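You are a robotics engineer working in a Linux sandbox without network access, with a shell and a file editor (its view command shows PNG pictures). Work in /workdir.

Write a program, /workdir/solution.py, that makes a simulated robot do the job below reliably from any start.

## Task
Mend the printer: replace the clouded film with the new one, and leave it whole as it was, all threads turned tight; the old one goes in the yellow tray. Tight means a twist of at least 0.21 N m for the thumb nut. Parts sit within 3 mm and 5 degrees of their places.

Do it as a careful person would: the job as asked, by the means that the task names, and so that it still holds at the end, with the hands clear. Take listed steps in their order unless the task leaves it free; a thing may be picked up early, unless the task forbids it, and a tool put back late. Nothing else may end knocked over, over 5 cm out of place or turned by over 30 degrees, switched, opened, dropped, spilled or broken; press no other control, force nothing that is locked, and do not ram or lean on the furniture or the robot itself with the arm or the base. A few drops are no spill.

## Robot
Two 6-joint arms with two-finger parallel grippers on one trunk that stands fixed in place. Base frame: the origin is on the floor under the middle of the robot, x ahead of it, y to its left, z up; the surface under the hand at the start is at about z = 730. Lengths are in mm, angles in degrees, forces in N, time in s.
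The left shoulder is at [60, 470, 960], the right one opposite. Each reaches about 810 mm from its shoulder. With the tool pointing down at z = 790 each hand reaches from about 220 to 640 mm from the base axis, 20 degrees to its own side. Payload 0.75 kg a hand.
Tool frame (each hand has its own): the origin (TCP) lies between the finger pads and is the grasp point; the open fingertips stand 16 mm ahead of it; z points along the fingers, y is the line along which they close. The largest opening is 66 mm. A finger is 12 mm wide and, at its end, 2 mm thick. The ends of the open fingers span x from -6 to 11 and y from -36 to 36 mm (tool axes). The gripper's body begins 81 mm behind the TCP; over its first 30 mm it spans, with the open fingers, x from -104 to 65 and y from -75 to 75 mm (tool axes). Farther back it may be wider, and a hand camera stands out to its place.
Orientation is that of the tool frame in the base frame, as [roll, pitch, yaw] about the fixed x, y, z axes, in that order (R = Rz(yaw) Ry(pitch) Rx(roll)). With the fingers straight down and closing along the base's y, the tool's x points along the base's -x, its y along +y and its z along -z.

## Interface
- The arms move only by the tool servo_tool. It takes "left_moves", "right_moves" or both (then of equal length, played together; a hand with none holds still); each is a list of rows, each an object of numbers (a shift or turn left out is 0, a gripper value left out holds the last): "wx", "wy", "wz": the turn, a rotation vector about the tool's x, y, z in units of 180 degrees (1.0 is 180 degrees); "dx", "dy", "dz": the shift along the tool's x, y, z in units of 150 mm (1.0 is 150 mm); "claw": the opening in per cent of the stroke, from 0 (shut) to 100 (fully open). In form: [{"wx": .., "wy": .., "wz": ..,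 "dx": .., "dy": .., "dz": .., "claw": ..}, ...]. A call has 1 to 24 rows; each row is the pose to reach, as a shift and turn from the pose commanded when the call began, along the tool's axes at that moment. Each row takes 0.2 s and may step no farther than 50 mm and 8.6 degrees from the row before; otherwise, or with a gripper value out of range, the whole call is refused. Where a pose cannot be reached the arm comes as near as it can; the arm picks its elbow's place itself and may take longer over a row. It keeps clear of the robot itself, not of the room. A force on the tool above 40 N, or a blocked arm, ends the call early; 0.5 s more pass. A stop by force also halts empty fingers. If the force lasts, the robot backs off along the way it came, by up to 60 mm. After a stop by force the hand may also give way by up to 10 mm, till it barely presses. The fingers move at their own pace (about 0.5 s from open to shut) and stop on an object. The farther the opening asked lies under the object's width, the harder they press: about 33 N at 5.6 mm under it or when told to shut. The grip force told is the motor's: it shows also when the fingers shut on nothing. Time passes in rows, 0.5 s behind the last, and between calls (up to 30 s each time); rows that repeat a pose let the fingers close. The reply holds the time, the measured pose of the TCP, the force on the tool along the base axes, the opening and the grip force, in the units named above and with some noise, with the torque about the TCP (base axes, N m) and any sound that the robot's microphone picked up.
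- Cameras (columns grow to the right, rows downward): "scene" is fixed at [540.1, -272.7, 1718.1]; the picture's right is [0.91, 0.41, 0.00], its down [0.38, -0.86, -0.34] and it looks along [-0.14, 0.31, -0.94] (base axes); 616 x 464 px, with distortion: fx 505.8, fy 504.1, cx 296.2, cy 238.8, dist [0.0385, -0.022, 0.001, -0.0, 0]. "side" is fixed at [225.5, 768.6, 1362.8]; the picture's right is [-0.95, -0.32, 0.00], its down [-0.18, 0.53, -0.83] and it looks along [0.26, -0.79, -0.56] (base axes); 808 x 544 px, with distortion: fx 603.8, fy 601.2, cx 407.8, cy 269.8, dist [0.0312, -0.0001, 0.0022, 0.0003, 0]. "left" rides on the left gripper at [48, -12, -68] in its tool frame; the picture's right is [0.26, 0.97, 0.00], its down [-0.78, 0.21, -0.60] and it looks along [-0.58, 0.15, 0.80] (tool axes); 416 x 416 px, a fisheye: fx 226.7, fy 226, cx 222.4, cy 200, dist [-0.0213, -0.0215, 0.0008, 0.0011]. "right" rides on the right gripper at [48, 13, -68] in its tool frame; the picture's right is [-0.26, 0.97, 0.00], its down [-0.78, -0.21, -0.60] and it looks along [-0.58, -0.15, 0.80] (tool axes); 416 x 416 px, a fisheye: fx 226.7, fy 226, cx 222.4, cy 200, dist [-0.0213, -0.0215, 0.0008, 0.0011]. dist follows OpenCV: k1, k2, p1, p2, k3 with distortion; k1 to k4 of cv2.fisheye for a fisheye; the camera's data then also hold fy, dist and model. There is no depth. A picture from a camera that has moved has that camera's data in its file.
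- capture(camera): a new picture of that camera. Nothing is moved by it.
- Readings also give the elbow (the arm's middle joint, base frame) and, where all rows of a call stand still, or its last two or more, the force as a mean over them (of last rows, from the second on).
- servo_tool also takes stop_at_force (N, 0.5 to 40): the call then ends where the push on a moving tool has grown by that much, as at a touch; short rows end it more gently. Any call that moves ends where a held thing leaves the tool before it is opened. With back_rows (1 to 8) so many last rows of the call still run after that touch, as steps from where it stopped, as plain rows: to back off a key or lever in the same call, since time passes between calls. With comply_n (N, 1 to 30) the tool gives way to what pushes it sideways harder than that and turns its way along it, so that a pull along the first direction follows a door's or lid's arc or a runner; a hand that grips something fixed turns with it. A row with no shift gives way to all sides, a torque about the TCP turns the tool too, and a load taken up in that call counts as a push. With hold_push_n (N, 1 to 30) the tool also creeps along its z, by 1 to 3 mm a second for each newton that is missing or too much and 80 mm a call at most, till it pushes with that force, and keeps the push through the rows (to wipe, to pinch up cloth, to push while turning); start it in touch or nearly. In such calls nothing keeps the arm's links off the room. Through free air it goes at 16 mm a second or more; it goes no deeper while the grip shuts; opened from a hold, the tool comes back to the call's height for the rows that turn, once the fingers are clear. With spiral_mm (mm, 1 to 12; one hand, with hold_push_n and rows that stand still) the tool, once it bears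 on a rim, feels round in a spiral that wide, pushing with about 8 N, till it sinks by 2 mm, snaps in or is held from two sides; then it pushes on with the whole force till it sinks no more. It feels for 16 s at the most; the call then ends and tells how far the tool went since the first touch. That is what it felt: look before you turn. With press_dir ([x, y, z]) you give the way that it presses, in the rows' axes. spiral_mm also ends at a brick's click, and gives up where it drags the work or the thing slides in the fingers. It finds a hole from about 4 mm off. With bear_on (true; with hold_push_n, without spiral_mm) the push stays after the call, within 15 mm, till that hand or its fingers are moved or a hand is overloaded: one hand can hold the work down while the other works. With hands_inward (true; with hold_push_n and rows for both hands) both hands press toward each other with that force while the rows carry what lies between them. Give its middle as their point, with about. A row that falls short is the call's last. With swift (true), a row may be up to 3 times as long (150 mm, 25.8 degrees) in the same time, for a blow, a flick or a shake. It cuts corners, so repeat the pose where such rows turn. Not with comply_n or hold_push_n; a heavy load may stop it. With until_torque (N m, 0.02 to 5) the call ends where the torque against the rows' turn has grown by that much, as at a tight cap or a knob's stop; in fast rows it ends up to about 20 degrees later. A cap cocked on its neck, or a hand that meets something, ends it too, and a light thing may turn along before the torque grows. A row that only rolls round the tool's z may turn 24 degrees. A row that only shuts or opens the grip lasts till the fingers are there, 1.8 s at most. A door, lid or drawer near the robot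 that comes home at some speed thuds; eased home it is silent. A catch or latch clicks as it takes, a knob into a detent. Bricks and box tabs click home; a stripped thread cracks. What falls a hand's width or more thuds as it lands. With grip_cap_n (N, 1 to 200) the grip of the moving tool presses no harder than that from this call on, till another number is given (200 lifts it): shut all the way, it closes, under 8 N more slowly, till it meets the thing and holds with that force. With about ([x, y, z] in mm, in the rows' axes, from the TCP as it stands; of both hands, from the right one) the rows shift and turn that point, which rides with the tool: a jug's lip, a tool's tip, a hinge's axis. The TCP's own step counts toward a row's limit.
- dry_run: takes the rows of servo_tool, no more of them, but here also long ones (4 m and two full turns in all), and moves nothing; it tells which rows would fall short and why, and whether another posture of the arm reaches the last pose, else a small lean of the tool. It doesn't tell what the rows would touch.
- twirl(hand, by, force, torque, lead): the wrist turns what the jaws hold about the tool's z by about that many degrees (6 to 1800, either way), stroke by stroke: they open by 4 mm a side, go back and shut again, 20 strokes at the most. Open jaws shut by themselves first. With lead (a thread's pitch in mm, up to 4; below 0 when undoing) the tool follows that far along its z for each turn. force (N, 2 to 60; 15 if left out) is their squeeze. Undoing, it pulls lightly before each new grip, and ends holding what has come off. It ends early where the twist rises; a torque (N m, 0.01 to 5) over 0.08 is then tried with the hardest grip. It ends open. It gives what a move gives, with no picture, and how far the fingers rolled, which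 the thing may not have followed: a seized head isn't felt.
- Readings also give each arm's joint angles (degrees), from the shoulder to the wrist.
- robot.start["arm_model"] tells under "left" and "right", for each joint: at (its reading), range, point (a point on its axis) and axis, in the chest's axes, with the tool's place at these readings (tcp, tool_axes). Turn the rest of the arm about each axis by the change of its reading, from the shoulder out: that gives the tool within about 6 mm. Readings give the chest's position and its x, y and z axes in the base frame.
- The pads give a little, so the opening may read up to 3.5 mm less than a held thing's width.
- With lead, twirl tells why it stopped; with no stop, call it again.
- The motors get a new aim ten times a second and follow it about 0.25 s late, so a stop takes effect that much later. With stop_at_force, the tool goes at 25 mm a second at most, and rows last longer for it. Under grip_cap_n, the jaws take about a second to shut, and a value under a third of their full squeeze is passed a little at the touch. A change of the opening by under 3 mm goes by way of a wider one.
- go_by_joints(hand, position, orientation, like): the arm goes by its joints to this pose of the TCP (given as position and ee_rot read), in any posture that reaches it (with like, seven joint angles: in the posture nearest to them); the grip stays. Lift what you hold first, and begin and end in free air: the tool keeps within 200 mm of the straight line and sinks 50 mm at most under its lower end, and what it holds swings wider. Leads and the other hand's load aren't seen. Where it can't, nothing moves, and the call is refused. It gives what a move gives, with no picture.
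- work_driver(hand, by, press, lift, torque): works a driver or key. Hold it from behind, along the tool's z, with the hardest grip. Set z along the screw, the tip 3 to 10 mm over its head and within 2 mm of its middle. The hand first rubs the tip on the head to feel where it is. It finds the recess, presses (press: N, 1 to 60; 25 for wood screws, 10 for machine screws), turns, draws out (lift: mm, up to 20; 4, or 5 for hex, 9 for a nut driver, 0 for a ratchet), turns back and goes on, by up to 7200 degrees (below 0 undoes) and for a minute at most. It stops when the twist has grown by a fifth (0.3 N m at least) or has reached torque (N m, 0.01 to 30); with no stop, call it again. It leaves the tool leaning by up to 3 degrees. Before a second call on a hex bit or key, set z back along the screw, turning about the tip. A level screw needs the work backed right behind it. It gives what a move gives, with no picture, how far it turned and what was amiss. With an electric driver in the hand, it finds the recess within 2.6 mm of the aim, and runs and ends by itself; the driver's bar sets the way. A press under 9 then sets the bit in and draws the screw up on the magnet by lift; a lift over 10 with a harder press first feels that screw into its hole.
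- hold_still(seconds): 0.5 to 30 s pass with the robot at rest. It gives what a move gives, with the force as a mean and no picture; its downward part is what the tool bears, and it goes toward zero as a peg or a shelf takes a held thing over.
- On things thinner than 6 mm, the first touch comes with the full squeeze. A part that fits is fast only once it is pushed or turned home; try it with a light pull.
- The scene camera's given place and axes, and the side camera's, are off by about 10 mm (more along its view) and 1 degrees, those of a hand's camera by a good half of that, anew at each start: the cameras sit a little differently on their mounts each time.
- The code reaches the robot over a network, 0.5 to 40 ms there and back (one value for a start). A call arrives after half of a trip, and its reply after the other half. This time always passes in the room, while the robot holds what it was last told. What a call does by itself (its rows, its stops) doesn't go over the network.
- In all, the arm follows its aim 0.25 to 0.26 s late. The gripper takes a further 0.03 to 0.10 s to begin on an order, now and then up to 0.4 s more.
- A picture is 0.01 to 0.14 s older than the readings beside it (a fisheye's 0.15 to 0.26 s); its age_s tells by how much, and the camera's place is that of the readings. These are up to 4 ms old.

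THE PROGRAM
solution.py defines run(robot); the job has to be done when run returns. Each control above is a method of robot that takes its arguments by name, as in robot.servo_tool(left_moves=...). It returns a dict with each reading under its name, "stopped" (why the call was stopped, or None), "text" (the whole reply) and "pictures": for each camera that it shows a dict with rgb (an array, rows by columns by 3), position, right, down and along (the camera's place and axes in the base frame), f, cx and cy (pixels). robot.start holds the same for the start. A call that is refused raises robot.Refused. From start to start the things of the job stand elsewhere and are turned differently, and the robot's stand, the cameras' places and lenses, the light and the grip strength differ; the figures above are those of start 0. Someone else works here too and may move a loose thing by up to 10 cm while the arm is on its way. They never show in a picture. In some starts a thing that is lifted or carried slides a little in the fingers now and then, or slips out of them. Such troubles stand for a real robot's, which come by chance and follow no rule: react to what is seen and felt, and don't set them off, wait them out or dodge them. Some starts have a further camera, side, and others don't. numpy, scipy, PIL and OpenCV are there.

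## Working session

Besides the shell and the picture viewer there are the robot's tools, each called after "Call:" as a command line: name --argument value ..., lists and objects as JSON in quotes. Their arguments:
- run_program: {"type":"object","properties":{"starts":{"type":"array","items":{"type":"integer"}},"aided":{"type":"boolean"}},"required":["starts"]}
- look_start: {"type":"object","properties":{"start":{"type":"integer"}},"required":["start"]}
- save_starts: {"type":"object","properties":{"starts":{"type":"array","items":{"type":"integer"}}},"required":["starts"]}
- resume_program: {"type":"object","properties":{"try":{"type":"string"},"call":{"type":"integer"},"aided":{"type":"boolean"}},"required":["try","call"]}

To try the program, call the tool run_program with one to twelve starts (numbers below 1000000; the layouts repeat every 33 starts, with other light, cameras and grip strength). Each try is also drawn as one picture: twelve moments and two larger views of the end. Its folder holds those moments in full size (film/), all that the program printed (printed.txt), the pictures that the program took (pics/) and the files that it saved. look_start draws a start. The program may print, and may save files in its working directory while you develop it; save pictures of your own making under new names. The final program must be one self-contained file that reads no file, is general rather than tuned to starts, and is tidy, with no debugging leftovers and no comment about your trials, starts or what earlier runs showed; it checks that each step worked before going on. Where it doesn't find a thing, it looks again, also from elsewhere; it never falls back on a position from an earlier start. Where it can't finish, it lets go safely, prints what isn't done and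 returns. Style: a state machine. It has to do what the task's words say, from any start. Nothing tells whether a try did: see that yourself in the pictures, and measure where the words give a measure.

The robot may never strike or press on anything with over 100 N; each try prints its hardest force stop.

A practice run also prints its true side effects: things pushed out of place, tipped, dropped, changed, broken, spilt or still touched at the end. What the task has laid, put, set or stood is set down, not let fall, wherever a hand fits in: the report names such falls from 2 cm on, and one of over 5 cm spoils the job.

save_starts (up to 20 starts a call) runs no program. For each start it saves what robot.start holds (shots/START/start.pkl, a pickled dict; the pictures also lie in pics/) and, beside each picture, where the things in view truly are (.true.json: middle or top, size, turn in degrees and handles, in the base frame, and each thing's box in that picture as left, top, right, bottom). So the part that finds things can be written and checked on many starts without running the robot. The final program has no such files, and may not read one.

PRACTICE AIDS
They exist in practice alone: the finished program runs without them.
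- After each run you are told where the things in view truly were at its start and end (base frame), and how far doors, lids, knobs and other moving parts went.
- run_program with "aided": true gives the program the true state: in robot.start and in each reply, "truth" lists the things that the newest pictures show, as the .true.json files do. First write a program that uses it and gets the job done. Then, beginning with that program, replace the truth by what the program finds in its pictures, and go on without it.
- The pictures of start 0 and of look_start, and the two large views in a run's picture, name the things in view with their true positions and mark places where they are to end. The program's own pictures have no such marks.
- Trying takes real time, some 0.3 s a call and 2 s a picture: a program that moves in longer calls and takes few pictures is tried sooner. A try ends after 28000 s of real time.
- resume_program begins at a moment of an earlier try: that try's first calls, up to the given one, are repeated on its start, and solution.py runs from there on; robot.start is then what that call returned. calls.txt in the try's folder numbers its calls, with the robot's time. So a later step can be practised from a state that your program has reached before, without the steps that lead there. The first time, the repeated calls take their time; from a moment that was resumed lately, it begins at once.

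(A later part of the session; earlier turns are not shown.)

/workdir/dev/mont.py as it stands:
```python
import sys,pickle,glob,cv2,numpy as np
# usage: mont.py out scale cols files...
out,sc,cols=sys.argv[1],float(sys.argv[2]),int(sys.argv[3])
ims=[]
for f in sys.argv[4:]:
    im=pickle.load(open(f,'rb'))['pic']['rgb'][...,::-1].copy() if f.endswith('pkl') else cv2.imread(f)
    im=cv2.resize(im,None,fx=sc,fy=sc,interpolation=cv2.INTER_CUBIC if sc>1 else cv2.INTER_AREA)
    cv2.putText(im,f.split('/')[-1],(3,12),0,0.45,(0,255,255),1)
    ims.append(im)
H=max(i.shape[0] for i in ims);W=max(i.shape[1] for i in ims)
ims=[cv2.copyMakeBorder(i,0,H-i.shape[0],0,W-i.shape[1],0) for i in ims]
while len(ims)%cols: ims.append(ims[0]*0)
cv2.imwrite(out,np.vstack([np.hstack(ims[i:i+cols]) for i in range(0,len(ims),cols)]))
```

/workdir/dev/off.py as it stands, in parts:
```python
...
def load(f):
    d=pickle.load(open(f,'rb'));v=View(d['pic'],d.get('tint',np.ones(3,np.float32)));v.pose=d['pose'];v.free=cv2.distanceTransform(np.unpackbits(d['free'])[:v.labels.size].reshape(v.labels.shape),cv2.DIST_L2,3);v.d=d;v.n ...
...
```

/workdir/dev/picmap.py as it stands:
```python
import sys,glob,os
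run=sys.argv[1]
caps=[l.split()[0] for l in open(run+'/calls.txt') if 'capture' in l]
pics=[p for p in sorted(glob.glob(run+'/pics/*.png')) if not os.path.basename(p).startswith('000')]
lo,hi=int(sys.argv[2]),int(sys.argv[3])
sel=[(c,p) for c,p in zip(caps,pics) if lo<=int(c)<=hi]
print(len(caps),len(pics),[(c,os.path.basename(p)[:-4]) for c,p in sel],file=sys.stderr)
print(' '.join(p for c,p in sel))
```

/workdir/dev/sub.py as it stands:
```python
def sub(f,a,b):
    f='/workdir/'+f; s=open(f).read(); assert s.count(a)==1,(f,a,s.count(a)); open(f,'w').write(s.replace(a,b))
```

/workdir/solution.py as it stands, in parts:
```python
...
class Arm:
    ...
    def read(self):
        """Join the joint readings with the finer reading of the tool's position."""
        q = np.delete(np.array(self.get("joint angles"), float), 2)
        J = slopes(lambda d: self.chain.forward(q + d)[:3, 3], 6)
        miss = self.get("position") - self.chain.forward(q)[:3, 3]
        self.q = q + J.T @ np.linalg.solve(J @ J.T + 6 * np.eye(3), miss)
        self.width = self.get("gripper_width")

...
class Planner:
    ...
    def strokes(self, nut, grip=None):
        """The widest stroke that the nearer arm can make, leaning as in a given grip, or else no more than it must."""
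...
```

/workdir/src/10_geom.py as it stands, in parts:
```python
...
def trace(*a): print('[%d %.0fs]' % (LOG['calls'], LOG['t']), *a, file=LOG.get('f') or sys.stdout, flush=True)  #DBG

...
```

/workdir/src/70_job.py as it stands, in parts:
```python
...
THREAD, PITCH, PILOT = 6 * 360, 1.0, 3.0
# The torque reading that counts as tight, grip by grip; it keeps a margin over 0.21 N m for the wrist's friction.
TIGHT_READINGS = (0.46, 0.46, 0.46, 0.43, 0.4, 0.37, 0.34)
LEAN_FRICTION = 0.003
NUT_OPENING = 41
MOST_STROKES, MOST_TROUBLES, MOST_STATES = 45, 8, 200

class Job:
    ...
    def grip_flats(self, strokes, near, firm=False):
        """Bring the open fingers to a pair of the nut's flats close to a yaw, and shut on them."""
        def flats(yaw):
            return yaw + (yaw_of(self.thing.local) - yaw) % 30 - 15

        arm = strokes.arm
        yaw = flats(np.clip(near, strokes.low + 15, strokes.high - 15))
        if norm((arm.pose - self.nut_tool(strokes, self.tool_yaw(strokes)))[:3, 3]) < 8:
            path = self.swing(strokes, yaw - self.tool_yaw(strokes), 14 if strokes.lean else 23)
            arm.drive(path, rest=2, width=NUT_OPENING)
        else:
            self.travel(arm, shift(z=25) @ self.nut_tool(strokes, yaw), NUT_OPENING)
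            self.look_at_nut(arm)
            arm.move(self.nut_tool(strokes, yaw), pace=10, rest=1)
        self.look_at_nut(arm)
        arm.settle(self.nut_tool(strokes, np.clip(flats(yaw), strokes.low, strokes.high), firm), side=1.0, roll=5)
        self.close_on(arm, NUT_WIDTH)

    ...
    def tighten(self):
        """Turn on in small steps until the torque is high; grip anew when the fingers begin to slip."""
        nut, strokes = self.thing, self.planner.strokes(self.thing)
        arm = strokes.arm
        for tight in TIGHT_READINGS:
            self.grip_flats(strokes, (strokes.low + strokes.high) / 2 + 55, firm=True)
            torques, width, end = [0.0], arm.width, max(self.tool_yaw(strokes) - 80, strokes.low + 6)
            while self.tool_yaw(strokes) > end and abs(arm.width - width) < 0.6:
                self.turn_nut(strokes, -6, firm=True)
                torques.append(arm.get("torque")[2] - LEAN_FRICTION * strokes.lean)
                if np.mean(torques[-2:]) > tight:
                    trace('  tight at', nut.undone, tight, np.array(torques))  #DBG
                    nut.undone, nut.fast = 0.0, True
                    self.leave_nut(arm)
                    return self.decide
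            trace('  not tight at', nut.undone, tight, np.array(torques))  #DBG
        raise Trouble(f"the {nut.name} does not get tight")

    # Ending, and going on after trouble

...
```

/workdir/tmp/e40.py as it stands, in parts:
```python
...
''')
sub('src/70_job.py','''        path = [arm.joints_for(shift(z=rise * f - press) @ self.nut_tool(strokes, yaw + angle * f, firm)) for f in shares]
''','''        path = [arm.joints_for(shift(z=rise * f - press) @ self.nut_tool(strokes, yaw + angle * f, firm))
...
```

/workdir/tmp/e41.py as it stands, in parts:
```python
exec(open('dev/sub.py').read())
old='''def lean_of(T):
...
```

```bash
cd /workdir && export OMP_NUM_THREADS=1 OPENBLAS_NUM_THREADS=1 && cp -r src old/s62 && python3 - <<'EOF'
exec(open('dev/sub.py').read())
sub('src/70_job.py','''# The torque reading that counts as tight, grip by grip; it keeps a margin over 0.21 N m for the wrist's friction.
TIGHT_READINGS = (0.46, 0.46, 0.46, 0.43, 0.4, 0.37, 0.34)
''','''# The torque readings that count as tight, at first and where the fingers keep slipping under load.
# They lie above 0.21 N m by a margin for the wrist's friction.
TIGHT_READING, LEAST_TIGHT_READING = 0.46, 0.36
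''')
sub('src/70_job.py','MOST_STROKES, MOST_TROUBLES, MOST_STATES = 45, 8, 200','MOST_STROKES, MOST_GRIPS, MOST_TROUBLES, MOST_STATES = 45, 10, 8, 200')
sub('src/70_job.py','''        arm = strokes.arm
        for tight in TIGHT_READINGS:
''','''        arm, tight = strokes.arm, TIGHT_READING
        for _ in range(MOST_GRIPS):
''')
sub('src/70_job.py','''            trace('  not tight at', nut.undone, tight, np.array(torques))  #DBG
''','''            trace('  not tight at', nut.undone, tight, np.array(torques))  #DBG
            if max(torques) > LEAST_TIGHT_READING:
                tight = max(tight - 0.02, LEAST_TIGHT_READING)
''')
EOF
python3 final.py | grep -v "in top"; grep -nE "LOG|trace|DBG|checkpoint|pickle|open\(|truth" solution.py; diff old/final_g.py solution.py; python3 -c "import solution" && cp solution.py old/final_h.py; sed -n 1,25p solution.py; grep -niE "#.*(trial|start [0-9]|earlier|run[s ])" solution.py; timeout 200 python3 dev/fake.py 3 2>&1 | tail -3
```

```text
unused globals ['run']
unused methods []
unused attrs set()
unused in propose {'score'}
long [] lines 1907 trailing []
1420,1421c1420,1422
< # The torque reading that counts as tight, grip by grip; it keeps a margin over 0.21 N m for the wrist's friction.
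< TIGHT_READINGS = (0.46, 0.46, 0.46, 0.43, 0.4, 0.37, 0.34)
---
> # The torque readings that count as tight, at first and where the fingers keep slipping under load.
> # They lie above 0.21 N m by a margin for the wrist's friction.
> TIGHT_READING, LEAST_TIGHT_READING = 0.46, 0.36
1424c1425
< MOST_STROKES, MOST_TROUBLES, MOST_STATES = 45, 8, 200
---
> MOST_STROKES, MOST_GRIPS, MOST_TROUBLES, MOST_STATES = 45, 10, 8, 200
1826,1827c1827,1828
<         arm = strokes.arm
<         for tight in TIGHT_READINGS:
---
>         arm, tight = strokes.arm, TIGHT_READING
>         for _ in range(MOST_GRIPS):
1836a1838,1839
>             if max(torques) > LEAST_TIGHT_READING:
>                 tight = max(tight - 0.02, LEAST_TIGHT_READING)
"""Replace the film of a resin printer's vat.

The robot unscrews both thumb nuts, lifts off the frame, lays the clouded film in the yellow tray, fits the new
film and the frame over the studs, and screws both nuts on tight.

Things are found by matching their shapes to the edges in the pictures, and every picture of the printer also
corrects the arms' readings. Job, at the end of this file, is the state machine: it picks each step from where
the parts have last been seen, so a part that was moved or has slipped is looked for and taken up again.
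"""
from collections import Counter, namedtuple
from contextlib import suppress
from functools import lru_cache
from itertools import chain, product

import cv2
import numpy as np
from scipy.spatial.transform import Rotation

# ---------------------------------------------------------------------------
# Poses (4 x 4 matrices, mm and degrees)
# ---------------------------------------------------------------------------


def pose(rotation, position):
    T = np.eye(4)
[206 435s]   route right 790 0 13 [30. 30.]
The new film is in, both thumb nuts are tight, and the clouded film lies in the tray.
3 [383. -25.] sim 438 cpu 8 [] [] 
```

Call:
run_program --starts '[784,785,786,787,788,789,790,791,792,794,795,796]'

```text
start 784: the program ran to its end; ended at 679 s after 449 calls; force stops 0; side effects: none; picture: runs/063_start784/film.png
truly, at the start (base frame, mm): new film middle [375.0, -249.0, 740.0], turned -165.0 degrees; vat frame middle [383.0, 25.0, 809.0], turned -90.0 degrees; thumb nut middle [383.0, 111.0, 832.0], turned -90.0 degrees; thumb nut middle [383.0, -61.0, 832.0], turned -90.0 degrees; clouded film middle [373.0, 25.0, 800.0], turned -90.0 degrees; yellow tray top [355.0, 275.0, 734.0], turned -90.0 degrees; small printer middle [405.0, 25.0, 837.0], turned -90.0 degrees; yellow tray middle [355.0, 275.0, 742.0], turned -90.0 degrees; vat film leaflet middle [640.0, 211.0, 863.0], turned -90.0 degrees; sealed resin bottle middle [740.0, -200.0, 822.0], turned -98.0 degrees
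truly, at the end (base frame, mm): new film middle [373.0, 26.0, 800.0], turned -90.0 degrees; vat frame middle [383.0, 26.0, 809.0], turned -90.0 degrees; thumb nut middle [383.0, 111.0, 832.0], turned 40.0 degrees; thumb nut middle [383.0, -61.0, 832.0], turned 20.0 degrees; clouded film middle [360.0, 276.0, 744.0], turned -1.0 degrees; yellow tray top [355.0, 275.0, 734.0], turned -90.0 degrees; deckhouse middle [410.0, -548.0, 747.0], turned -95.0 degrees; magnet tin middle [405.0, 560.0, 738.0], turned -98.0 degrees; towing bollard middle [495.0, -505.0, 743.0], turned -98.0 degrees; ballast block middle [330.0, -575.0, 739.0], turned -82.0 degrees; towing winch middle [500.0, -585.0, 744.0], turned -80.0 degrees; printed van middle [285.0, 565.0, 739.0], turned 10.0 degrees; brown parts box right back ear middle [417.0, 666.0, 731.0], turned to 0.0 degrees (shut 90.0, open 0.0); brown parts box right side middle [333.0, 666.0, 731.0], turned to 0.0 degrees (shut 90.0, open 0.0); brown parts box right lid wing middle [499.0, 677.0, 731.0], turned to 0.0 degrees (shut 90.0, open 0.0); brown parts box right front ear middle [247.0, 666.0, 731.0], turned to -0.0 degrees (shut 90.0, open 0.0)
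truly, parts that move: brown parts box right back ear turns from 90 (shut) to 0 (open) degrees: 0 at the start, 0 to 0 on the way, 0 at the end; brown parts box right side turns from 90 (shut) to 0 (open) degrees: 0 at the start, 0 to 0 on the way, 0 at the end; brown parts box right lid wing turns from 90 (shut) to 0 (open) degrees: 0 at the start, 0 to 0 on the way, 0 at the end; brown parts box right front ear turns from 90 (shut) to 0 (open) degrees: -0 at the start, -0 to -0 on the way, -0 at the end; brown parts box back wall turns from 90 (shut) to 0 (open) degrees: -0 at the start, -0 to -0 on the way, -0 at the end
The new film is in, both thumb nuts are tight, and the clouded film lies in the tray.

start 785: the program ran to its end; ended at 961 s after 636 calls; force stops 0; side effects: none; picture: runs/063_start785/film.png
truly, at the start (base frame, mm): new film middle [509.0, -315.0, 740.0], turned 146.0 degrees; vat frame middle [433.0, -75.0, 809.0], turned -90.0 degrees; thumb nut middle [433.0, 11.0, 832.0], turned -90.0 degrees; thumb nut middle [433.0, -161.0, 832.0], turned -90.0 degrees; clouded film middle [423.0, -75.0, 800.0], turned -90.0 degrees; yellow tray top [405.0, 175.0, 734.0], turned -90.0 degrees; small printer middle [455.0, -75.0, 837.0], turned -90.0 degrees; yellow tray middle [405.0, 175.0, 742.0], turned -90.0 degrees; vat film leaflet middle [722.0, 105.0, 863.0], turned -79.0 degrees
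truly, at the end (base frame, mm): new film middle [423.0, -74.0, 800.0], turned -90.0 degrees; vat frame middle [433.0, -75.0, 809.0], turned -90.0 degrees; thumb nut middle [433.0, 11.0, 832.0], turned -27.0 degrees; thumb nut middle [433.0, -160.0, 832.0], turned -122.0 degrees; clouded film middle [412.0, 176.0, 744.0], turned 0.0 degrees; yellow tray top [406.0, 174.0, 734.0], turned -90.0 degrees; magnet tin middle [455.0, 460.0, 738.0], turned -98.0 degrees; printed van middle [335.0, 465.0, 739.0], turned 10.0 degrees; brown parts box right side middle [383.0, 566.0, 731.0], turned to 0.0 degrees (shut 90.0, open 0.0); brown parts box right back ear middle [467.0, 566.0, 731.0], turned to 0.0 degrees (shut 90.0, open 0.0); brown parts box right front ear middle [297.0, 566.0, 731.0], turned to -0.0 degrees (shut 90.0, open 0.0); deckhouse middle [460.0, -648.0, 747.0], turned -95.0 degrees; towing bollard middle [545.0, -605.0, 743.0], turned -98.0 degrees; ballast block middle [380.0, -675.0, 739.0], turned -82.0 degrees; brown parts box right lid wing middle [549.0, 577.0, 731.0], turned to 0.0 degrees (shut 90.0, open 0.0); brown parts box middle [383.0, 670.0, 731.0], turned -90.0 degrees
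truly, parts that move: brown parts box right side turns from 90 (shut) to 0 (open) degrees: 0 at the start, 0 to 0 on the way, 0 at the end; brown parts box right back ear turns from 90 (shut) to 0 (open) degrees: 0 at the start, 0 to 0 on the way, 0 at the end; brown parts box right front ear turns from 90 (shut) to 0 (open) degrees: -0 at the start, -0 to -0 on the way, -0 at the end; brown parts box right lid wing turns from 90 (shut) to 0 (open) degrees: 0 at the start, 0 to 0 on the way, 0 at the end; brown parts box back wall turns from 90 (shut) to 0 (open) degrees: -0 at the start, -0 to -0 on the way, -0 at the end; brown parts box front wall turns from 90 (shut) to 0 (open) degrees: -0 at the start, -0 to -0 on the way, -0 at the end
The new film is in, both thumb nuts are tight, and the clouded film lies in the tray.

start 786: the program ran to its end; ended at 900 s after 618 calls; force stops 0; side effects: none; picture: runs/063_start786/film.png
truly, at the start (base frame, mm): new film middle [505.0, -257.0, 740.0], turned -176.0 degrees; vat frame middle [483.0, -75.0, 809.0], turned -90.0 degrees; thumb nut middle [483.0, 11.0, 832.0], turned -90.0 degrees; thumb nut middle [483.0, -161.0, 832.0], turned -90.0 degrees; clouded film middle [473.0, -75.0, 800.0], turned -90.0 degrees; yellow tray top [455.0, 175.0, 734.0], turned -90.0 degrees; yellow tray middle [455.0, 175.0, 742.0], turned -90.0 degrees; small printer middle [505.0, -75.0, 837.0], turned -90.0 degrees
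truly, at the end (base frame, mm): new film middle [472.0, -75.0, 800.0], turned -90.0 degrees; vat frame middle [483.0, -73.0, 809.0], turned -90.0 degrees; thumb nut middle [482.0, 12.0, 832.0], turned -75.0 degrees; thumb nut middle [482.0, -160.0, 832.0], turned 36.0 degrees; clouded film middle [455.0, 177.0, 744.0], turned -1.0 degrees; yellow tray top [455.0, 175.0, 734.0], turned -90.0 degrees; printed van middle [385.0, 465.0, 739.0], turned 10.0 degrees; brown parts box right side middle [433.0, 566.0, 731.0], turned to 0.0 degrees (shut 90.0, open 0.0); magnet tin middle [505.0, 460.0, 738.0], turned -98.0 degrees; brown parts box right front ear middle [346.0, 566.0, 731.0], turned to -0.0 degrees (shut 90.0, open 0.0); brown parts box right back ear middle [517.0, 566.0, 731.0], turned to 0.0 degrees (shut 90.0, open 0.0); deckhouse middle [510.0, -648.0, 747.0], turned -95.0 degrees; ballast block middle [430.0, -675.0, 739.0], turned -82.0 degrees; brown parts box middle [433.0, 670.0, 731.0], turned -90.0 degrees; brown parts box front wall middle [349.0, 670.0, 731.0], turned to -0.0 degrees (shut 90.0, open 0.0); brown parts box wall top middle [323.0, 670.0, 731.0], turned to -0.0 degrees (shut 90.0, open 0.0)
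truly, parts that move: brown parts box right side turns from 90 (shut) to 0 (open) degrees: 0 at the start, 0 to 0 on the way, 0 at the end; brown parts box right front ear turns from 90 (shut) to 0 (open) degrees: -0 at the start, -0 to -0 on the way, -0 at the end; brown parts box right back ear turns from 90 (shut) to 0 (open) degrees: 0 at the start, 0 to 0 on the way, 0 at the end; brown parts box front wall turns from 90 (shut) to 0 (open) degrees: -0 at the start, -0 to -0 on the way, -0 at the end; brown parts box wall top turns from 90 (shut) to 0 (open) degrees: -0 at the start, -0 to -0 on the way, -0 at the end; brown parts box inner wall turns from 90 (shut) to 0 (open) degrees: 0 at the start, 0 to 0 on the way, 0 at the end
The new film is in, both thumb nuts are tight, and the clouded film lies in the tray.

start 787: the program ran to its end; ended at 675 s after 425 calls; force stops 0; side effects: none; picture: runs/063_start787/film.png
truly, at the start (base frame, mm): new film middle [450.0, -334.0, 740.0], turned 170.0 degrees; vat frame middle [383.0, -75.0, 809.0], turned -90.0 degrees; thumb nut middle [383.0, 11.0, 832.0], turned -90.0 degrees; thumb nut middle [383.0, -161.0, 832.0], turned -90.0 degrees; clouded film middle [373.0, -75.0, 800.0], turned -90.0 degrees; yellow tray top [355.0, 175.0, 734.0], turned -90.0 degrees; small printer middle [405.0, -75.0, 837.0], turned -90.0 degrees; yellow tray middle [355.0, 175.0, 742.0], turned -90.0 degrees; vat film leaflet middle [699.0, 174.0, 863.0], turned -90.0 degrees; sealed resin bottle middle [740.0, -300.0, 822.0], turned -98.0 degrees; towing bollard middle [495.0, -605.0, 743.0], turned -98.0 degrees
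truly, at the end (base frame, mm): new film middle [373.0, -74.0, 800.0], turned -90.0 degrees; vat frame middle [384.0, -74.0, 809.0], turned -90.0 degrees; thumb nut middle [383.0, 11.0, 832.0], turned 7.0 degrees; thumb nut middle [383.0, -161.0, 832.0], turned 9.0 degrees; clouded film middle [356.0, 170.0, 744.0], turned -180.0 degrees; yellow tray top [355.0, 175.0, 734.0], turned -90.0 degrees; magnet tin middle [405.0, 460.0, 738.0], turned -98.0 degrees; brown parts box right back ear middle [417.0, 566.0, 731.0], turned to 0.0 degrees (shut 90.0, open 0.0); brown parts box right side middle [333.0, 566.0, 731.0], turned to 0.0 degrees (shut 90.0, open 0.0); printed van middle [285.0, 465.0, 739.0], turned 10.0 degrees; brown parts box right lid wing middle [499.0, 577.0, 731.0], turned to 0.0 degrees (shut 90.0, open 0.0); deckhouse middle [410.0, -648.0, 747.0], turned -95.0 degrees; towing bollard middle [495.0, -605.0, 743.0], turned -98.0 degrees; brown parts box right front ear middle [247.0, 566.0, 731.0], turned to -0.0 degrees (shut 90.0, open 0.0); brown parts box back wall middle [418.0, 670.0, 731.0], turned to -0.0 degrees (shut 90.0, open 0.0); ballast block middle [330.0, -675.0, 739.0], turned -82.0 degrees
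truly, parts that move: brown parts box right back ear turns from 90 (shut) to 0 (open) degrees: 0 at the start, 0 to 0 on the way, 0 at the end; brown parts box right side turns from 90 (shut) to 0 (open) degrees: 0 at the start, 0 to 0 on the way, 0 at the end; brown parts box right lid wing turns from 90 (shut) to 0 (open) degrees: 0 at the start, 0 to 0 on the way, 0 at the end; brown parts box right front ear turns from 90 (shut) to 0 (open) degrees: -0 at the start, -0 to -0 on the way, -0 at the end; brown parts box back wall turns from 90 (shut) to 0 (open) degrees: -0 at the start, -0 to -0 on the way, -0 at the end; brown parts box lid turns from 90 (shut) to 0 (open) degrees: -0 at the start, -0 to -0 on the way, -0 at the end
The new film is in, both thumb nuts are tight, and the clouded film lies in the tray.

start 788: the program ran to its end; ended at 928 s after 587 calls; force stops 0; side effects: none; picture: runs/063_start788/film.png
truly, at the start (base frame, mm): new film middle [371.0, -154.0, 740.0], turned -82.0 degrees; vat frame middle [433.0, 75.0, 809.0], turned -90.0 degrees; thumb nut middle [433.0, 161.0, 832.0], turned -90.0 degrees; thumb nut middle [433.0, -11.0, 832.0], turned -90.0 degrees; clouded film middle [423.0, 75.0, 800.0], turned -90.0 degrees; yellow tray top [405.0, 325.0, 734.0], turned -90.0 degrees; small printer middle [455.0, 75.0, 837.0], turned -90.0 degrees; yellow tray middle [405.0, 325.0, 742.0], turned -90.0 degrees
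truly, at the end (base frame, mm): new film middle [423.0, 76.0, 800.0], turned -90.0 degrees; vat frame middle [433.0, 74.0, 809.0], turned -90.0 degrees; thumb nut middle [433.0, 161.0, 832.0], turned 48.0 degrees; thumb nut middle [432.0, -11.0, 832.0], turned -34.0 degrees; clouded film middle [408.0, 328.0, 744.0], turned 0.0 degrees; yellow tray top [405.0, 325.0, 734.0], turned -90.0 degrees; deckhouse middle [460.0, -498.0, 747.0], turned -95.0 degrees; ballast block middle [380.0, -525.0, 739.0], turned -82.0 degrees; magnet tin middle [455.0, 610.0, 738.0], turned -98.0 degrees; printed van middle [335.0, 615.0, 739.0], turned 10.0 degrees; towing winch middle [550.0, -535.0, 744.0], turned -80.0 degrees; towing bollard middle [545.0, -455.0, 743.0], turned -98.0 degrees; yellow tray middle [405.0, 325.0, 742.0], turned -90.0 degrees; brown parts box right side middle [383.0, 716.0, 731.0], turned to 0.0 degrees (shut 90.0, open 0.0); brown parts box right back ear middle [467.0, 716.0, 731.0], turned to 0.0 degrees (shut 90.0, open 0.0); brown parts box right front ear middle [296.0, 716.0, 731.0], turned to -0.0 degrees (shut 90.0, open 0.0)
truly, parts that move: brown parts box right side turns from 90 (shut) to 0 (open) degrees: 0 at the start, 0 to 0 on the way, 0 at the end; brown parts box right back ear turns from 90 (shut) to 0 (open) degrees: 0 at the start, 0 to 0 on the way, 0 at the end; brown parts box right front ear turns from 90 (shut) to 0 (open) degrees: -0 at the start, -0 to -0 on the way, -0 at the end; brown parts box right lid wing turns from 90 (shut) to 0 (open) degrees: 0 at the start, 0 to 0 on the way, 0 at the end
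The new film is in, both thumb nuts are tight, and the clouded film lies in the tray.

start 789: the program ran to its end; ended at 679 s after 442 calls; force stops 0; side effects: none; picture: runs/063_start789/film.png
truly, at the start (base frame, mm): new film middle [388.0, -182.0, 740.0], turned 156.0 degrees; vat frame middle [383.0, 75.0, 809.0], turned -90.0 degrees; thumb nut middle [383.0, 161.0, 832.0], turned -90.0 degrees; thumb nut middle [383.0, -11.0, 832.0], turned -90.0 degrees; clouded film middle [373.0, 75.0, 800.0], turned -90.0 degrees; yellow tray top [355.0, 325.0, 734.0], turned -90.0 degrees; small printer middle [405.0, 75.0, 837.0], turned -90.0 degrees; yellow tray middle [355.0, 325.0, 742.0], turned -90.0 degrees
truly, at the end (base frame, mm): new film middle [373.0, 76.0, 800.0], turned -90.0 degrees; vat frame middle [382.0, 75.0, 809.0], turned -90.0 degrees; thumb nut middle [383.0, 161.0, 832.0], turned 14.0 degrees; thumb nut middle [383.0, -11.0, 832.0], turned 83.0 degrees; clouded film middle [358.0, 327.0, 744.0], turned 0.0 degrees; yellow tray top [355.0, 325.0, 734.0], turned -90.0 degrees; deckhouse middle [410.0, -498.0, 747.0], turned -95.0 degrees; ballast block middle [330.0, -525.0, 739.0], turned -82.0 degrees; towing winch middle [500.0, -535.0, 744.0], turned -80.0 degrees; towing bollard middle [495.0, -455.0, 743.0], turned -98.0 degrees; magnet tin middle [405.0, 610.0, 738.0], turned -98.0 degrees; printed van middle [285.0, 615.0, 739.0], turned 10.0 degrees; yellow tray middle [355.0, 325.0, 742.0], turned -90.0 degrees; brown parts box right back ear middle [417.0, 716.0, 731.0], turned to 0.0 degrees (shut 90.0, open 0.0); brown parts box right side middle [333.0, 716.0, 731.0], turned to 0.0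 degrees (shut 90.0, open 0.0); brown parts box right lid wing middle [499.0, 727.0, 731.0], turned to 0.0 degrees (shut 90.0, open 0.0)
truly, parts that move: brown parts box right back ear turns from 90 (shut) to 0 (open) degrees: 0 at the start, 0 to 0 on the way, 0 at the end; brown parts box right side turns from 90 (shut) to 0 (open) degrees: 0 at the start, 0 to 0 on the way, 0 at the end; brown parts box right lid wing turns from 90 (shut) to 0 (open) degrees: 0 at the start, 0 to 0 on the way, 0 at the end; brown parts box right front ear turns from 90 (shut) to 0 (open) degrees: -0 at the start, -0 to -0 on the way, -0 at the end
lower_on_studs: the frame is not down in its place
pick: the frame still hangs on a stud
The new film is in, both thumb nuts are tight, and the clouded film lies in the tray.

start 790: the program ran to its end; ended at 655 s after 434 calls; force stops 0; side effects: none; picture: runs/063_start790/film.png
truly, at the start (base frame, mm): new film middle [400.0, -179.0, 740.0], turned 10.0 degrees; vat frame middle [383.0, 25.0, 809.0], turned -90.0 degrees; thumb nut middle [383.0, 111.0, 832.0], turned -90.0 degrees; thumb nut middle [383.0, -61.0, 832.0], turned -90.0 degrees; clouded film middle [373.0, 25.0, 800.0], turned -90.0 degrees; yellow tray top [355.0, 275.0, 734.0], turned -90.0 degrees; yellow tray middle [355.0, 275.0, 742.0], turned -90.0 degrees; small printer middle [405.0, 25.0, 837.0], turned -90.0 degrees; vat film leaflet middle [672.0, 218.0, 863.0], turned -80.0 degrees
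truly, at the end (base frame, mm): new film middle [373.0, 25.0, 800.0], turned -90.0 degrees; vat frame middle [383.0, 26.0, 809.0], turned -90.0 degrees; thumb nut middle [382.0, 111.0, 832.0], turned -50.0 degrees; thumb nut middle [383.0, -61.0, 832.0], turned 21.0 degrees; clouded film middle [360.0, 276.0, 744.0], turned 0.0 degrees; yellow tray top [355.0, 275.0, 734.0], turned -90.0 degrees; deckhouse middle [410.0, -548.0, 747.0], turned -95.0 degrees; magnet tin middle [405.0, 560.0, 738.0], turned -98.0 degrees; towing bollard middle [495.0, -505.0, 743.0], turned -98.0 degrees; towing winch middle [500.0, -585.0, 744.0], turned -80.0 degrees; printed van middle [285.0, 565.0, 739.0], turned 10.0 degrees; brown parts box right back ear middle [417.0, 666.0, 731.0], turned to 0.0 degrees (shut 90.0, open 0.0); brown parts box right side middle [333.0, 666.0, 731.0], turned to 0.0 degrees (shut 90.0, open 0.0); brown parts box right lid wing middle [499.0, 677.0, 731.0], turned to 0.0 degrees (shut 90.0, open 0.0); yellow tray middle [355.0, 275.0, 742.0], turned -90.0 degrees; brown parts box right front ear middle [246.0, 666.0, 731.0], turned to -0.0 degrees (shut 90.0, open 0.0)
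truly, parts that move: brown parts box right back ear turns from 90 (shut) to 0 (open) degrees: 0 at the start, 0 to 0 on the way, 0 at the end; brown parts box right side turns from 90 (shut) to 0 (open) degrees: 0 at the start, 0 to 0 on the way, 0 at the end; brown parts box right lid wing turns from 90 (shut) to 0 (open) degrees: 0 at the start, 0 to 0 on the way, 0 at the end; brown parts box right front ear turns from 90 (shut) to 0 (open) degrees: -0 at the start, -0 to -0 on the way, -0 at the end; brown parts box back wall turns from 90 (shut) to 0 (open) degrees: -0 at the start, -0 to -0 on the way, -0 at the end
The new film is in, both thumb nuts are tight, and the clouded film lies in the tray.

start 791: the program ran to its end; ended at 901 s after 595 calls; force stops 0; side effects: none; picture: runs/063_start791/film.png
truly, at the start (base frame, mm): new film middle [382.0, -390.0, 740.0], turned -163.0 degrees; vat frame middle [433.0, -75.0, 809.0], turned -90.0 degrees; thumb nut middle [433.0, 11.0, 832.0], turned -90.0 degrees; thumb nut middle [433.0, -161.0, 832.0], turned -90.0 degrees; clouded film middle [423.0, -75.0, 800.0], turned -90.0 degrees; yellow tray top [405.0, 175.0, 734.0], turned -90.0 degrees; yellow tray middle [405.0, 175.0, 742.0], turned -90.0 degrees; small printer middle [455.0, -75.0, 837.0], turned -90.0 degrees; vat film leaflet middle [696.0, 90.0, 863.0], turned -93.0 degrees; towing bollard middle [545.0, -605.0, 743.0], turned -98.0 degrees; deckhouse middle [460.0, -648.0, 747.0], turned -95.0 degrees; sealed resin bottle middle [790.0, -300.0, 822.0], turned -98.0 degrees; ballast block middle [380.0, -675.0, 739.0], turned -82.0 degrees
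truly, at the end (base frame, mm): new film middle [422.0, -73.0, 800.0], turned -89.0 degrees; vat frame middle [432.0, -73.0, 809.0], turned -89.0 degrees; thumb nut middle [431.0, 12.0, 832.0], turned 176.0 degrees; thumb nut middle [433.0, -160.0, 832.0], turned 128.0 degrees; clouded film middle [413.0, 170.0, 744.0], turned -180.0 degrees; yellow tray top [405.0, 175.0, 734.0], turned -90.0 degrees; printed van middle [335.0, 465.0, 739.0], turned 10.0 degrees; magnet tin middle [455.0, 460.0, 738.0], turned -98.0 degrees; deckhouse middle [460.0, -648.0, 747.0], turned -95.0 degrees; towing bollard middle [545.0, -605.0, 743.0], turned -98.0 degrees; ballast block middle [380.0, -675.0, 739.0], turned -82.0 degrees; towing winch middle [550.0, -685.0, 744.0], turned -80.0 degrees
truly, parts that move: brown parts box right side turns from 90 (shut) to 0 (open) degrees: 0 at the start, 0 to 0 on the way, 0 at the end; brown parts box right back ear turns from 90 (shut) to 0 (open) degrees: 0 at the start, 0 to 0 on the way, 0 at the end; brown parts box right front ear turns from 90 (shut) to 0 (open) degrees: -0 at the start, -0 to -0 on the way, -0 at the end; brown parts box back wall turns from 90 (shut) to 0 (open) degrees: -0 at the start, -0 to -0 on the way, -0 at the end; brown parts box front wall turns from 90 (shut) to 0 (open) degrees: -0 at the start, -0 to -0 on the way, -0 at the end; brown parts box wall top turns from 90 (shut) to 0 (open) degrees: -0 at the start, -0 to -0 on the way, -0 at the end; brown parts box right lid wing turns from 90 (shut) to 0 (open) degrees: 0 at the start, 0 to 0 on the way, 0 at the end; brown parts box lid turns from 90 (shut) to 0 (open) degrees: -0 at the start, -0 to -0 on the way, -0 at the end
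pick: the left thumb nut has moved
The new film is in, both thumb nuts are tight, and the clouded film lies in the tray.

start 792: the program ran to its end; ended at 659 s after 436 calls; force stops 0; side effects: none; picture: runs/063_start792/film.png
truly, at the start (base frame, mm): new film middle [458.0, -214.0, 740.0], turned 2.0 degrees; vat frame middle [433.0, -25.0, 809.0], turned -90.0 degrees; thumb nut middle [433.0, 61.0, 832.0], turned -90.0 degrees; thumb nut middle [433.0, -111.0, 832.0], turned -90.0 degrees; clouded film middle [423.0, -25.0, 800.0], turned -90.0 degrees; yellow tray top [405.0, 225.0, 734.0], turned -90.0 degrees; yellow tray middle [405.0, 225.0, 742.0], turned -90.0 degrees; small printer middle [455.0, -25.0, 837.0], turned -90.0 degrees
truly, at the end (base frame, mm): new film middle [422.0, -25.0, 800.0], turned -90.0 degrees; vat frame middle [433.0, -24.0, 809.0], turned -90.0 degrees; thumb nut middle [433.0, 61.0, 832.0], turned -139.0 degrees; thumb nut middle [433.0, -111.0, 832.0], turned -47.0 degrees; clouded film middle [410.0, 226.0, 744.0], turned 0.0 degrees; yellow tray top [405.0, 225.0, 734.0], turned -90.0 degrees; printed van middle [335.0, 515.0, 739.0], turned 10.0 degrees; magnet tin middle [455.0, 510.0, 738.0], turned -98.0 degrees; deckhouse middle [460.0, -598.0, 747.0], turned -95.0 degrees; ballast block middle [380.0, -625.0, 739.0], turned -82.0 degrees; brown parts box right side middle [383.0, 616.0, 731.0], turned to 0.0 degrees (shut 90.0, open 0.0); towing bollard middle [545.0, -555.0, 743.0], turned -98.0 degrees; brown parts box right back ear middle [467.0, 616.0, 731.0], turned to 0.0 degrees (shut 90.0, open 0.0); brown parts box right front ear middle [296.0, 616.0, 731.0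], turned to -0.0 degrees (shut 90.0, open 0.0); towing winch middle [550.0, -635.0, 744.0], turned -80.0 degrees; brown parts box right lid wing middle [549.0, 627.0, 731.0], turned to 0.0 degrees (shut 90.0, open 0.0)
truly, parts that move: brown parts box right side turns from 90 (shut) to 0 (open) degrees: 0 at the start, 0 to 0 on the way, 0 at the end; brown parts box right back ear turns from 90 (shut) to 0 (open) degrees: 0 at the start, 0 to 0 on the way, 0 at the end; brown parts box right front ear turns from 90 (shut) to 0 (open) degrees: -0 at the start, -0 to -0 on the way, -0 at the end; brown parts box right lid wing turns from 90 (shut) to 0 (open) degrees: 0 at the start, 0 to 0 on the way, 0 at the end; brown parts box back wall turns from 90 (shut) to 0 (open) degrees: -0 at the start, -0 to -0 on the way, -0 at the end; brown parts box front wall turns from 90 (shut) to 0 (open) degrees: -0 at the start, -0 to -0 on the way, -0 at the end
pick: the new film has moved
The new film is in, both thumb nuts are tight, and the clouded film lies in the tray.

start 794: the program ran to its end; ended at 739 s after 486 calls; force stops 0; side effects: none; picture: runs/063_start794/film.png
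truly, at the start (base frame, mm): new film middle [402.0, -365.0, 740.0], turned 69.0 degrees; vat frame middle [383.0, -75.0, 809.0], turned -90.0 degrees; thumb nut middle [383.0, 11.0, 832.0], turned -90.0 degrees; thumb nut middle [383.0, -161.0, 832.0], turned -90.0 degrees; clouded film middle [373.0, -75.0, 800.0], turned -90.0 degrees; yellow tray top [355.0, 175.0, 734.0], turned -90.0 degrees; yellow tray middle [355.0, 175.0, 742.0], turned -90.0 degrees; small printer middle [405.0, -75.0, 837.0], turned -90.0 degrees; vat film leaflet middle [636.0, 84.0, 863.0], turned -93.0 degrees
truly, at the end (base frame, mm): new film middle [372.0, -75.0, 800.0], turned -89.0 degrees; vat frame middle [382.0, -77.0, 809.0], turned -90.0 degrees; thumb nut middle [381.0, 10.0, 832.0], turned -138.0 degrees; thumb nut middle [383.0, -162.0, 832.0], turned -22.0 degrees; clouded film middle [356.0, 170.0, 744.0], turned 180.0 degrees; yellow tray top [355.0, 175.0, 734.0], turned -90.0 degrees; magnet tin middle [405.0, 460.0, 738.0], turned -98.0 degrees; brown parts box right back ear middle [417.0, 566.0, 731.0], turned to 0.0 degrees (shut 90.0, open 0.0); brown parts box right side middle [333.0, 566.0, 731.0], turned to 0.0 degrees (shut 90.0, open 0.0); printed van middle [285.0, 465.0, 739.0], turned 10.0 degrees; deckhouse middle [410.0, -648.0, 747.0], turned -95.0 degrees; towing bollard middle [495.0, -605.0, 743.0], turned -98.0 degrees; brown parts box right lid wing middle [499.0, 577.0, 731.0], turned to 0.0 degrees (shut 90.0, open 0.0); brown parts box right front ear middle [247.0, 566.0, 731.0], turned to -0.0 degrees (shut 90.0, open 0.0); brown parts box back wall middle [418.0, 670.0, 731.0], turned to -0.0 degrees (shut 90.0, open 0.0); ballast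 block middle [330.0, -675.0, 739.0], turned -82.0 degrees
truly, parts that move: brown parts box right back ear turns from 90 (shut) to 0 (open) degrees: 0 at the start, 0 to 0 on the way, 0 at the end; brown parts box right side turns from 90 (shut) to 0 (open) degrees: 0 at the start, 0 to 0 on the way, 0 at the end; brown parts box right lid wing turns from 90 (shut) to 0 (open) degrees: 0 at the start, 0 to 0 on the way, 0 at the end; brown parts box right front ear turns from 90 (shut) to 0 (open) degrees: -0 at the start, -0 to -0 on the way, -0 at the end; brown parts box back wall turns from 90 (shut) to 0 (open) degrees: -0 at the start, -0 to -0 on the way, -0 at the end; brown parts box lid turns from 90 (shut) to 0 (open) degrees: -0 at the start, -0 to -0 on the way, -0 at the end
pick: the new film has moved
The new film is in, both thumb nuts are tight, and the clouded film lies in the tray.

start 795: the program ran to its end; ended at 676 s after 446 calls; force stops 0; side effects: none; picture: runs/063_start795/film.png
truly, at the start (base frame, mm): new film middle [427.0, -238.0, 740.0], turned -16.0 degrees; vat frame middle [383.0, -25.0, 809.0], turned -90.0 degrees; thumb nut middle [383.0, 61.0, 832.0], turned -90.0 degrees; thumb nut middle [383.0, -111.0, 832.0], turned -90.0 degrees; clouded film middle [373.0, -25.0, 800.0], turned -90.0 degrees; yellow tray top [355.0, 225.0, 734.0], turned -90.0 degrees; small printer middle [405.0, -25.0, 837.0], turned -90.0 degrees; yellow tray middle [355.0, 225.0, 742.0], turned -90.0 degrees; vat film leaflet middle [632.0, 216.0, 863.0], turned -93.0 degrees
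truly, at the end (base frame, mm): new film middle [373.0, -24.0, 800.0], turned -90.0 degrees; vat frame middle [383.0, -24.0, 809.0], turned -90.0 degrees; thumb nut middle [383.0, 61.0, 832.0], turned 40.0 degrees; thumb nut middle [383.0, -111.0, 832.0], turned 78.0 degrees; clouded film middle [362.0, 226.0, 744.0], turned 0.0 degrees; yellow tray top [355.0, 225.0, 734.0], turned -90.0 degrees; magnet tin middle [405.0, 510.0, 738.0], turned -98.0 degrees; deckhouse middle [410.0, -598.0, 747.0], turned -95.0 degrees; towing bollard middle [495.0, -555.0, 743.0], turned -98.0 degrees; printed van middle [285.0, 515.0, 739.0], turned 10.0 degrees; ballast block middle [330.0, -625.0, 739.0], turned -82.0 degrees; brown parts box right back ear middle [417.0, 616.0, 731.0], turned to 0.0 degrees (shut 90.0, open 0.0); brown parts box right side middle [333.0, 616.0, 731.0], turned to 0.0 degrees (shut 90.0, open 0.0); towing winch middle [500.0, -635.0, 744.0], turned -80.0 degrees; brown parts box right lid wing middle [499.0, 627.0, 731.0], turned to 0.0 degrees (shut 90.0, open 0.0); brown parts box right front ear middle [247.0, 616.0, 731.0], turned to -0.0 degrees (shut 90.0, open 0.0)
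truly, parts that move: brown parts box right back ear turns from 90 (shut) to 0 (open) degrees: 0 at the start, 0 to 0 on the way, 0 at the end; brown parts box right side turns from 90 (shut) to 0 (open) degrees: 0 at the start, 0 to 0 on the way, 0 at the end; brown parts box right lid wing turns from 90 (shut) to 0 (open) degrees: 0 at the start, 0 to 0 on the way, 0 at the end; brown parts box right front ear turns from 90 (shut) to 0 (open) degrees: -0 at the start, -0 to -0 on the way, -0 at the end; brown parts box back wall turns from 90 (shut) to 0 (open) degrees: -0 at the start, -0 to -0 on the way, -0 at the end; brown parts box lid turns from 90 (shut) to 0 (open) degrees: -0 at the start, -0 to -0 on the way, -0 at the end
The new film is in, both thumb nuts are tight, and the clouded film lies in the tray.

start 796: the program ran to its end; ended at 717 s after 512 calls; force stops 0; side effects: none; picture: runs/063_start796/film.png
truly, at the start (base frame, mm): new film middle [510.0, -191.0, 740.0], turned 161.0 degrees; vat frame middle [433.0, 25.0, 809.0], turned -90.0 degrees; thumb nut middle [433.0, 111.0, 832.0], turned -90.0 degrees; thumb nut middle [433.0, -61.0, 832.0], turned -90.0 degrees; clouded film middle [423.0, 25.0, 800.0], turned -90.0 degrees; yellow tray top [405.0, 275.0, 734.0], turned -90.0 degrees; small printer middle [455.0, 25.0, 837.0], turned -90.0 degrees; yellow tray middle [405.0, 275.0, 742.0], turned -90.0 degrees; vat film leaflet middle [706.0, 301.0, 863.0], turned -81.0 degrees
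truly, at the end (base frame, mm): new film middle [423.0, 25.0, 800.0], turned -90.0 degrees; vat frame middle [433.0, 25.0, 809.0], turned -90.0 degrees; thumb nut middle [432.0, 111.0, 832.0], turned 57.0 degrees; thumb nut middle [433.0, -61.0, 832.0], turned -146.0 degrees; clouded film middle [410.0, 277.0, 744.0], turned 0.0 degrees; yellow tray top [405.0, 275.0, 734.0], turned -90.0 degrees; deckhouse middle [460.0, -548.0, 747.0], turned -95.0 degrees; ballast block middle [380.0, -575.0, 739.0], turned -82.0 degrees; magnet tin middle [455.0, 560.0, 738.0], turned -98.0 degrees; printed van middle [335.0, 565.0, 739.0], turned 10.0 degrees; towing bollard middle [545.0, -505.0, 743.0], turned -98.0 degrees; towing winch middle [550.0, -585.0, 744.0], turned -80.0 degrees; brown parts box right side middle [383.0, 666.0, 731.0], turned to 0.0 degrees (shut 90.0, open 0.0); brown parts box right back ear middle [467.0, 666.0, 731.0], turned to 0.0 degrees (shut 90.0, open 0.0); brown parts box right front ear middle [296.0, 666.0, 731.0], turned to -0.0 degrees (shut 90.0, open 0.0); yellow tray middle [405.0, 275.0, 742.0], turned -90.0 degrees
truly, parts that move: brown parts box right side turns from 90 (shut) to 0 (open) degrees: 0 at the start, 0 to 0 on the way, 0 at the end; brown parts box right back ear turns from 90 (shut) to 0 (open) degrees: 0 at the start, 0 to 0 on the way, 0 at the end; brown parts box right front ear turns from 90 (shut) to 0 (open) degrees: -0 at the start, -0 to -0 on the way, -0 at the end; brown parts box right lid wing turns from 90 (shut) to 0 (open) degrees: 0 at the start, 0 to 0 on the way, 0 at the end; brown parts box back wall turns from 90 (shut) to 0 (open) degrees: -0 at the start, -0 to -0 on the way, -0 at the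 end
The new film is in, both thumb nuts are tight, and the clouded film lies in the tray.
```

```bash
cd /workdir && cmp solution.py runs/063_start796/solution.py && ls runs/063_start789/film && python3 - <<'EOF'
import cv2,numpy as np,glob
ims=[]
for r in sorted(glob.glob('runs/063_start*')):
    f=sorted(glob.glob(r+'/film/*.png'))
    im=cv2.imread(r+'/film.png')[400:600,960:1280]
    im=cv2.resize(im,None,fx=1.5,fy=1.5,interpolation=cv2.INTER_CUBIC); cv2.putText(im,r[-3:],(5,290),0,0.7,(0,255,255),2); ims.append(im)
cv2.imwrite('/tmp/ends.png',np.vstack([np.hstack(ims[i:i+4]) for i in (0,4,8)]))
EOF
python3 dev/mont.py /tmp/x.png 0.8 4 $(python3 dev/picmap.py runs/063_start789 245 300 | tr ' ' '\n' | grep -v scene | head -16)
```

```text
00_0s.png
01_30s.png
02_67s.png
03_111s.png
04_155s.png
05_215s.png
06_320s.png
07_417s.png
08_483s.png
09_559s.png
10_643s.png
11_679s.png111 111 [('248', '282_right'), ('252', '287_right'), ('257', '292_scene'), ('259', '294_right'), ('261', '296_right'), ('265', '300_right'), ('267', '302_right'), ('279', '315_scene'), ('281', '317_scene'), ('283', '319_left'), ('284', '320_scene'), ('287', '323_right'), ('289', '325_right'), ('295', '331_right'), ('298', '334_right'), ('300', '337_right')]
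```

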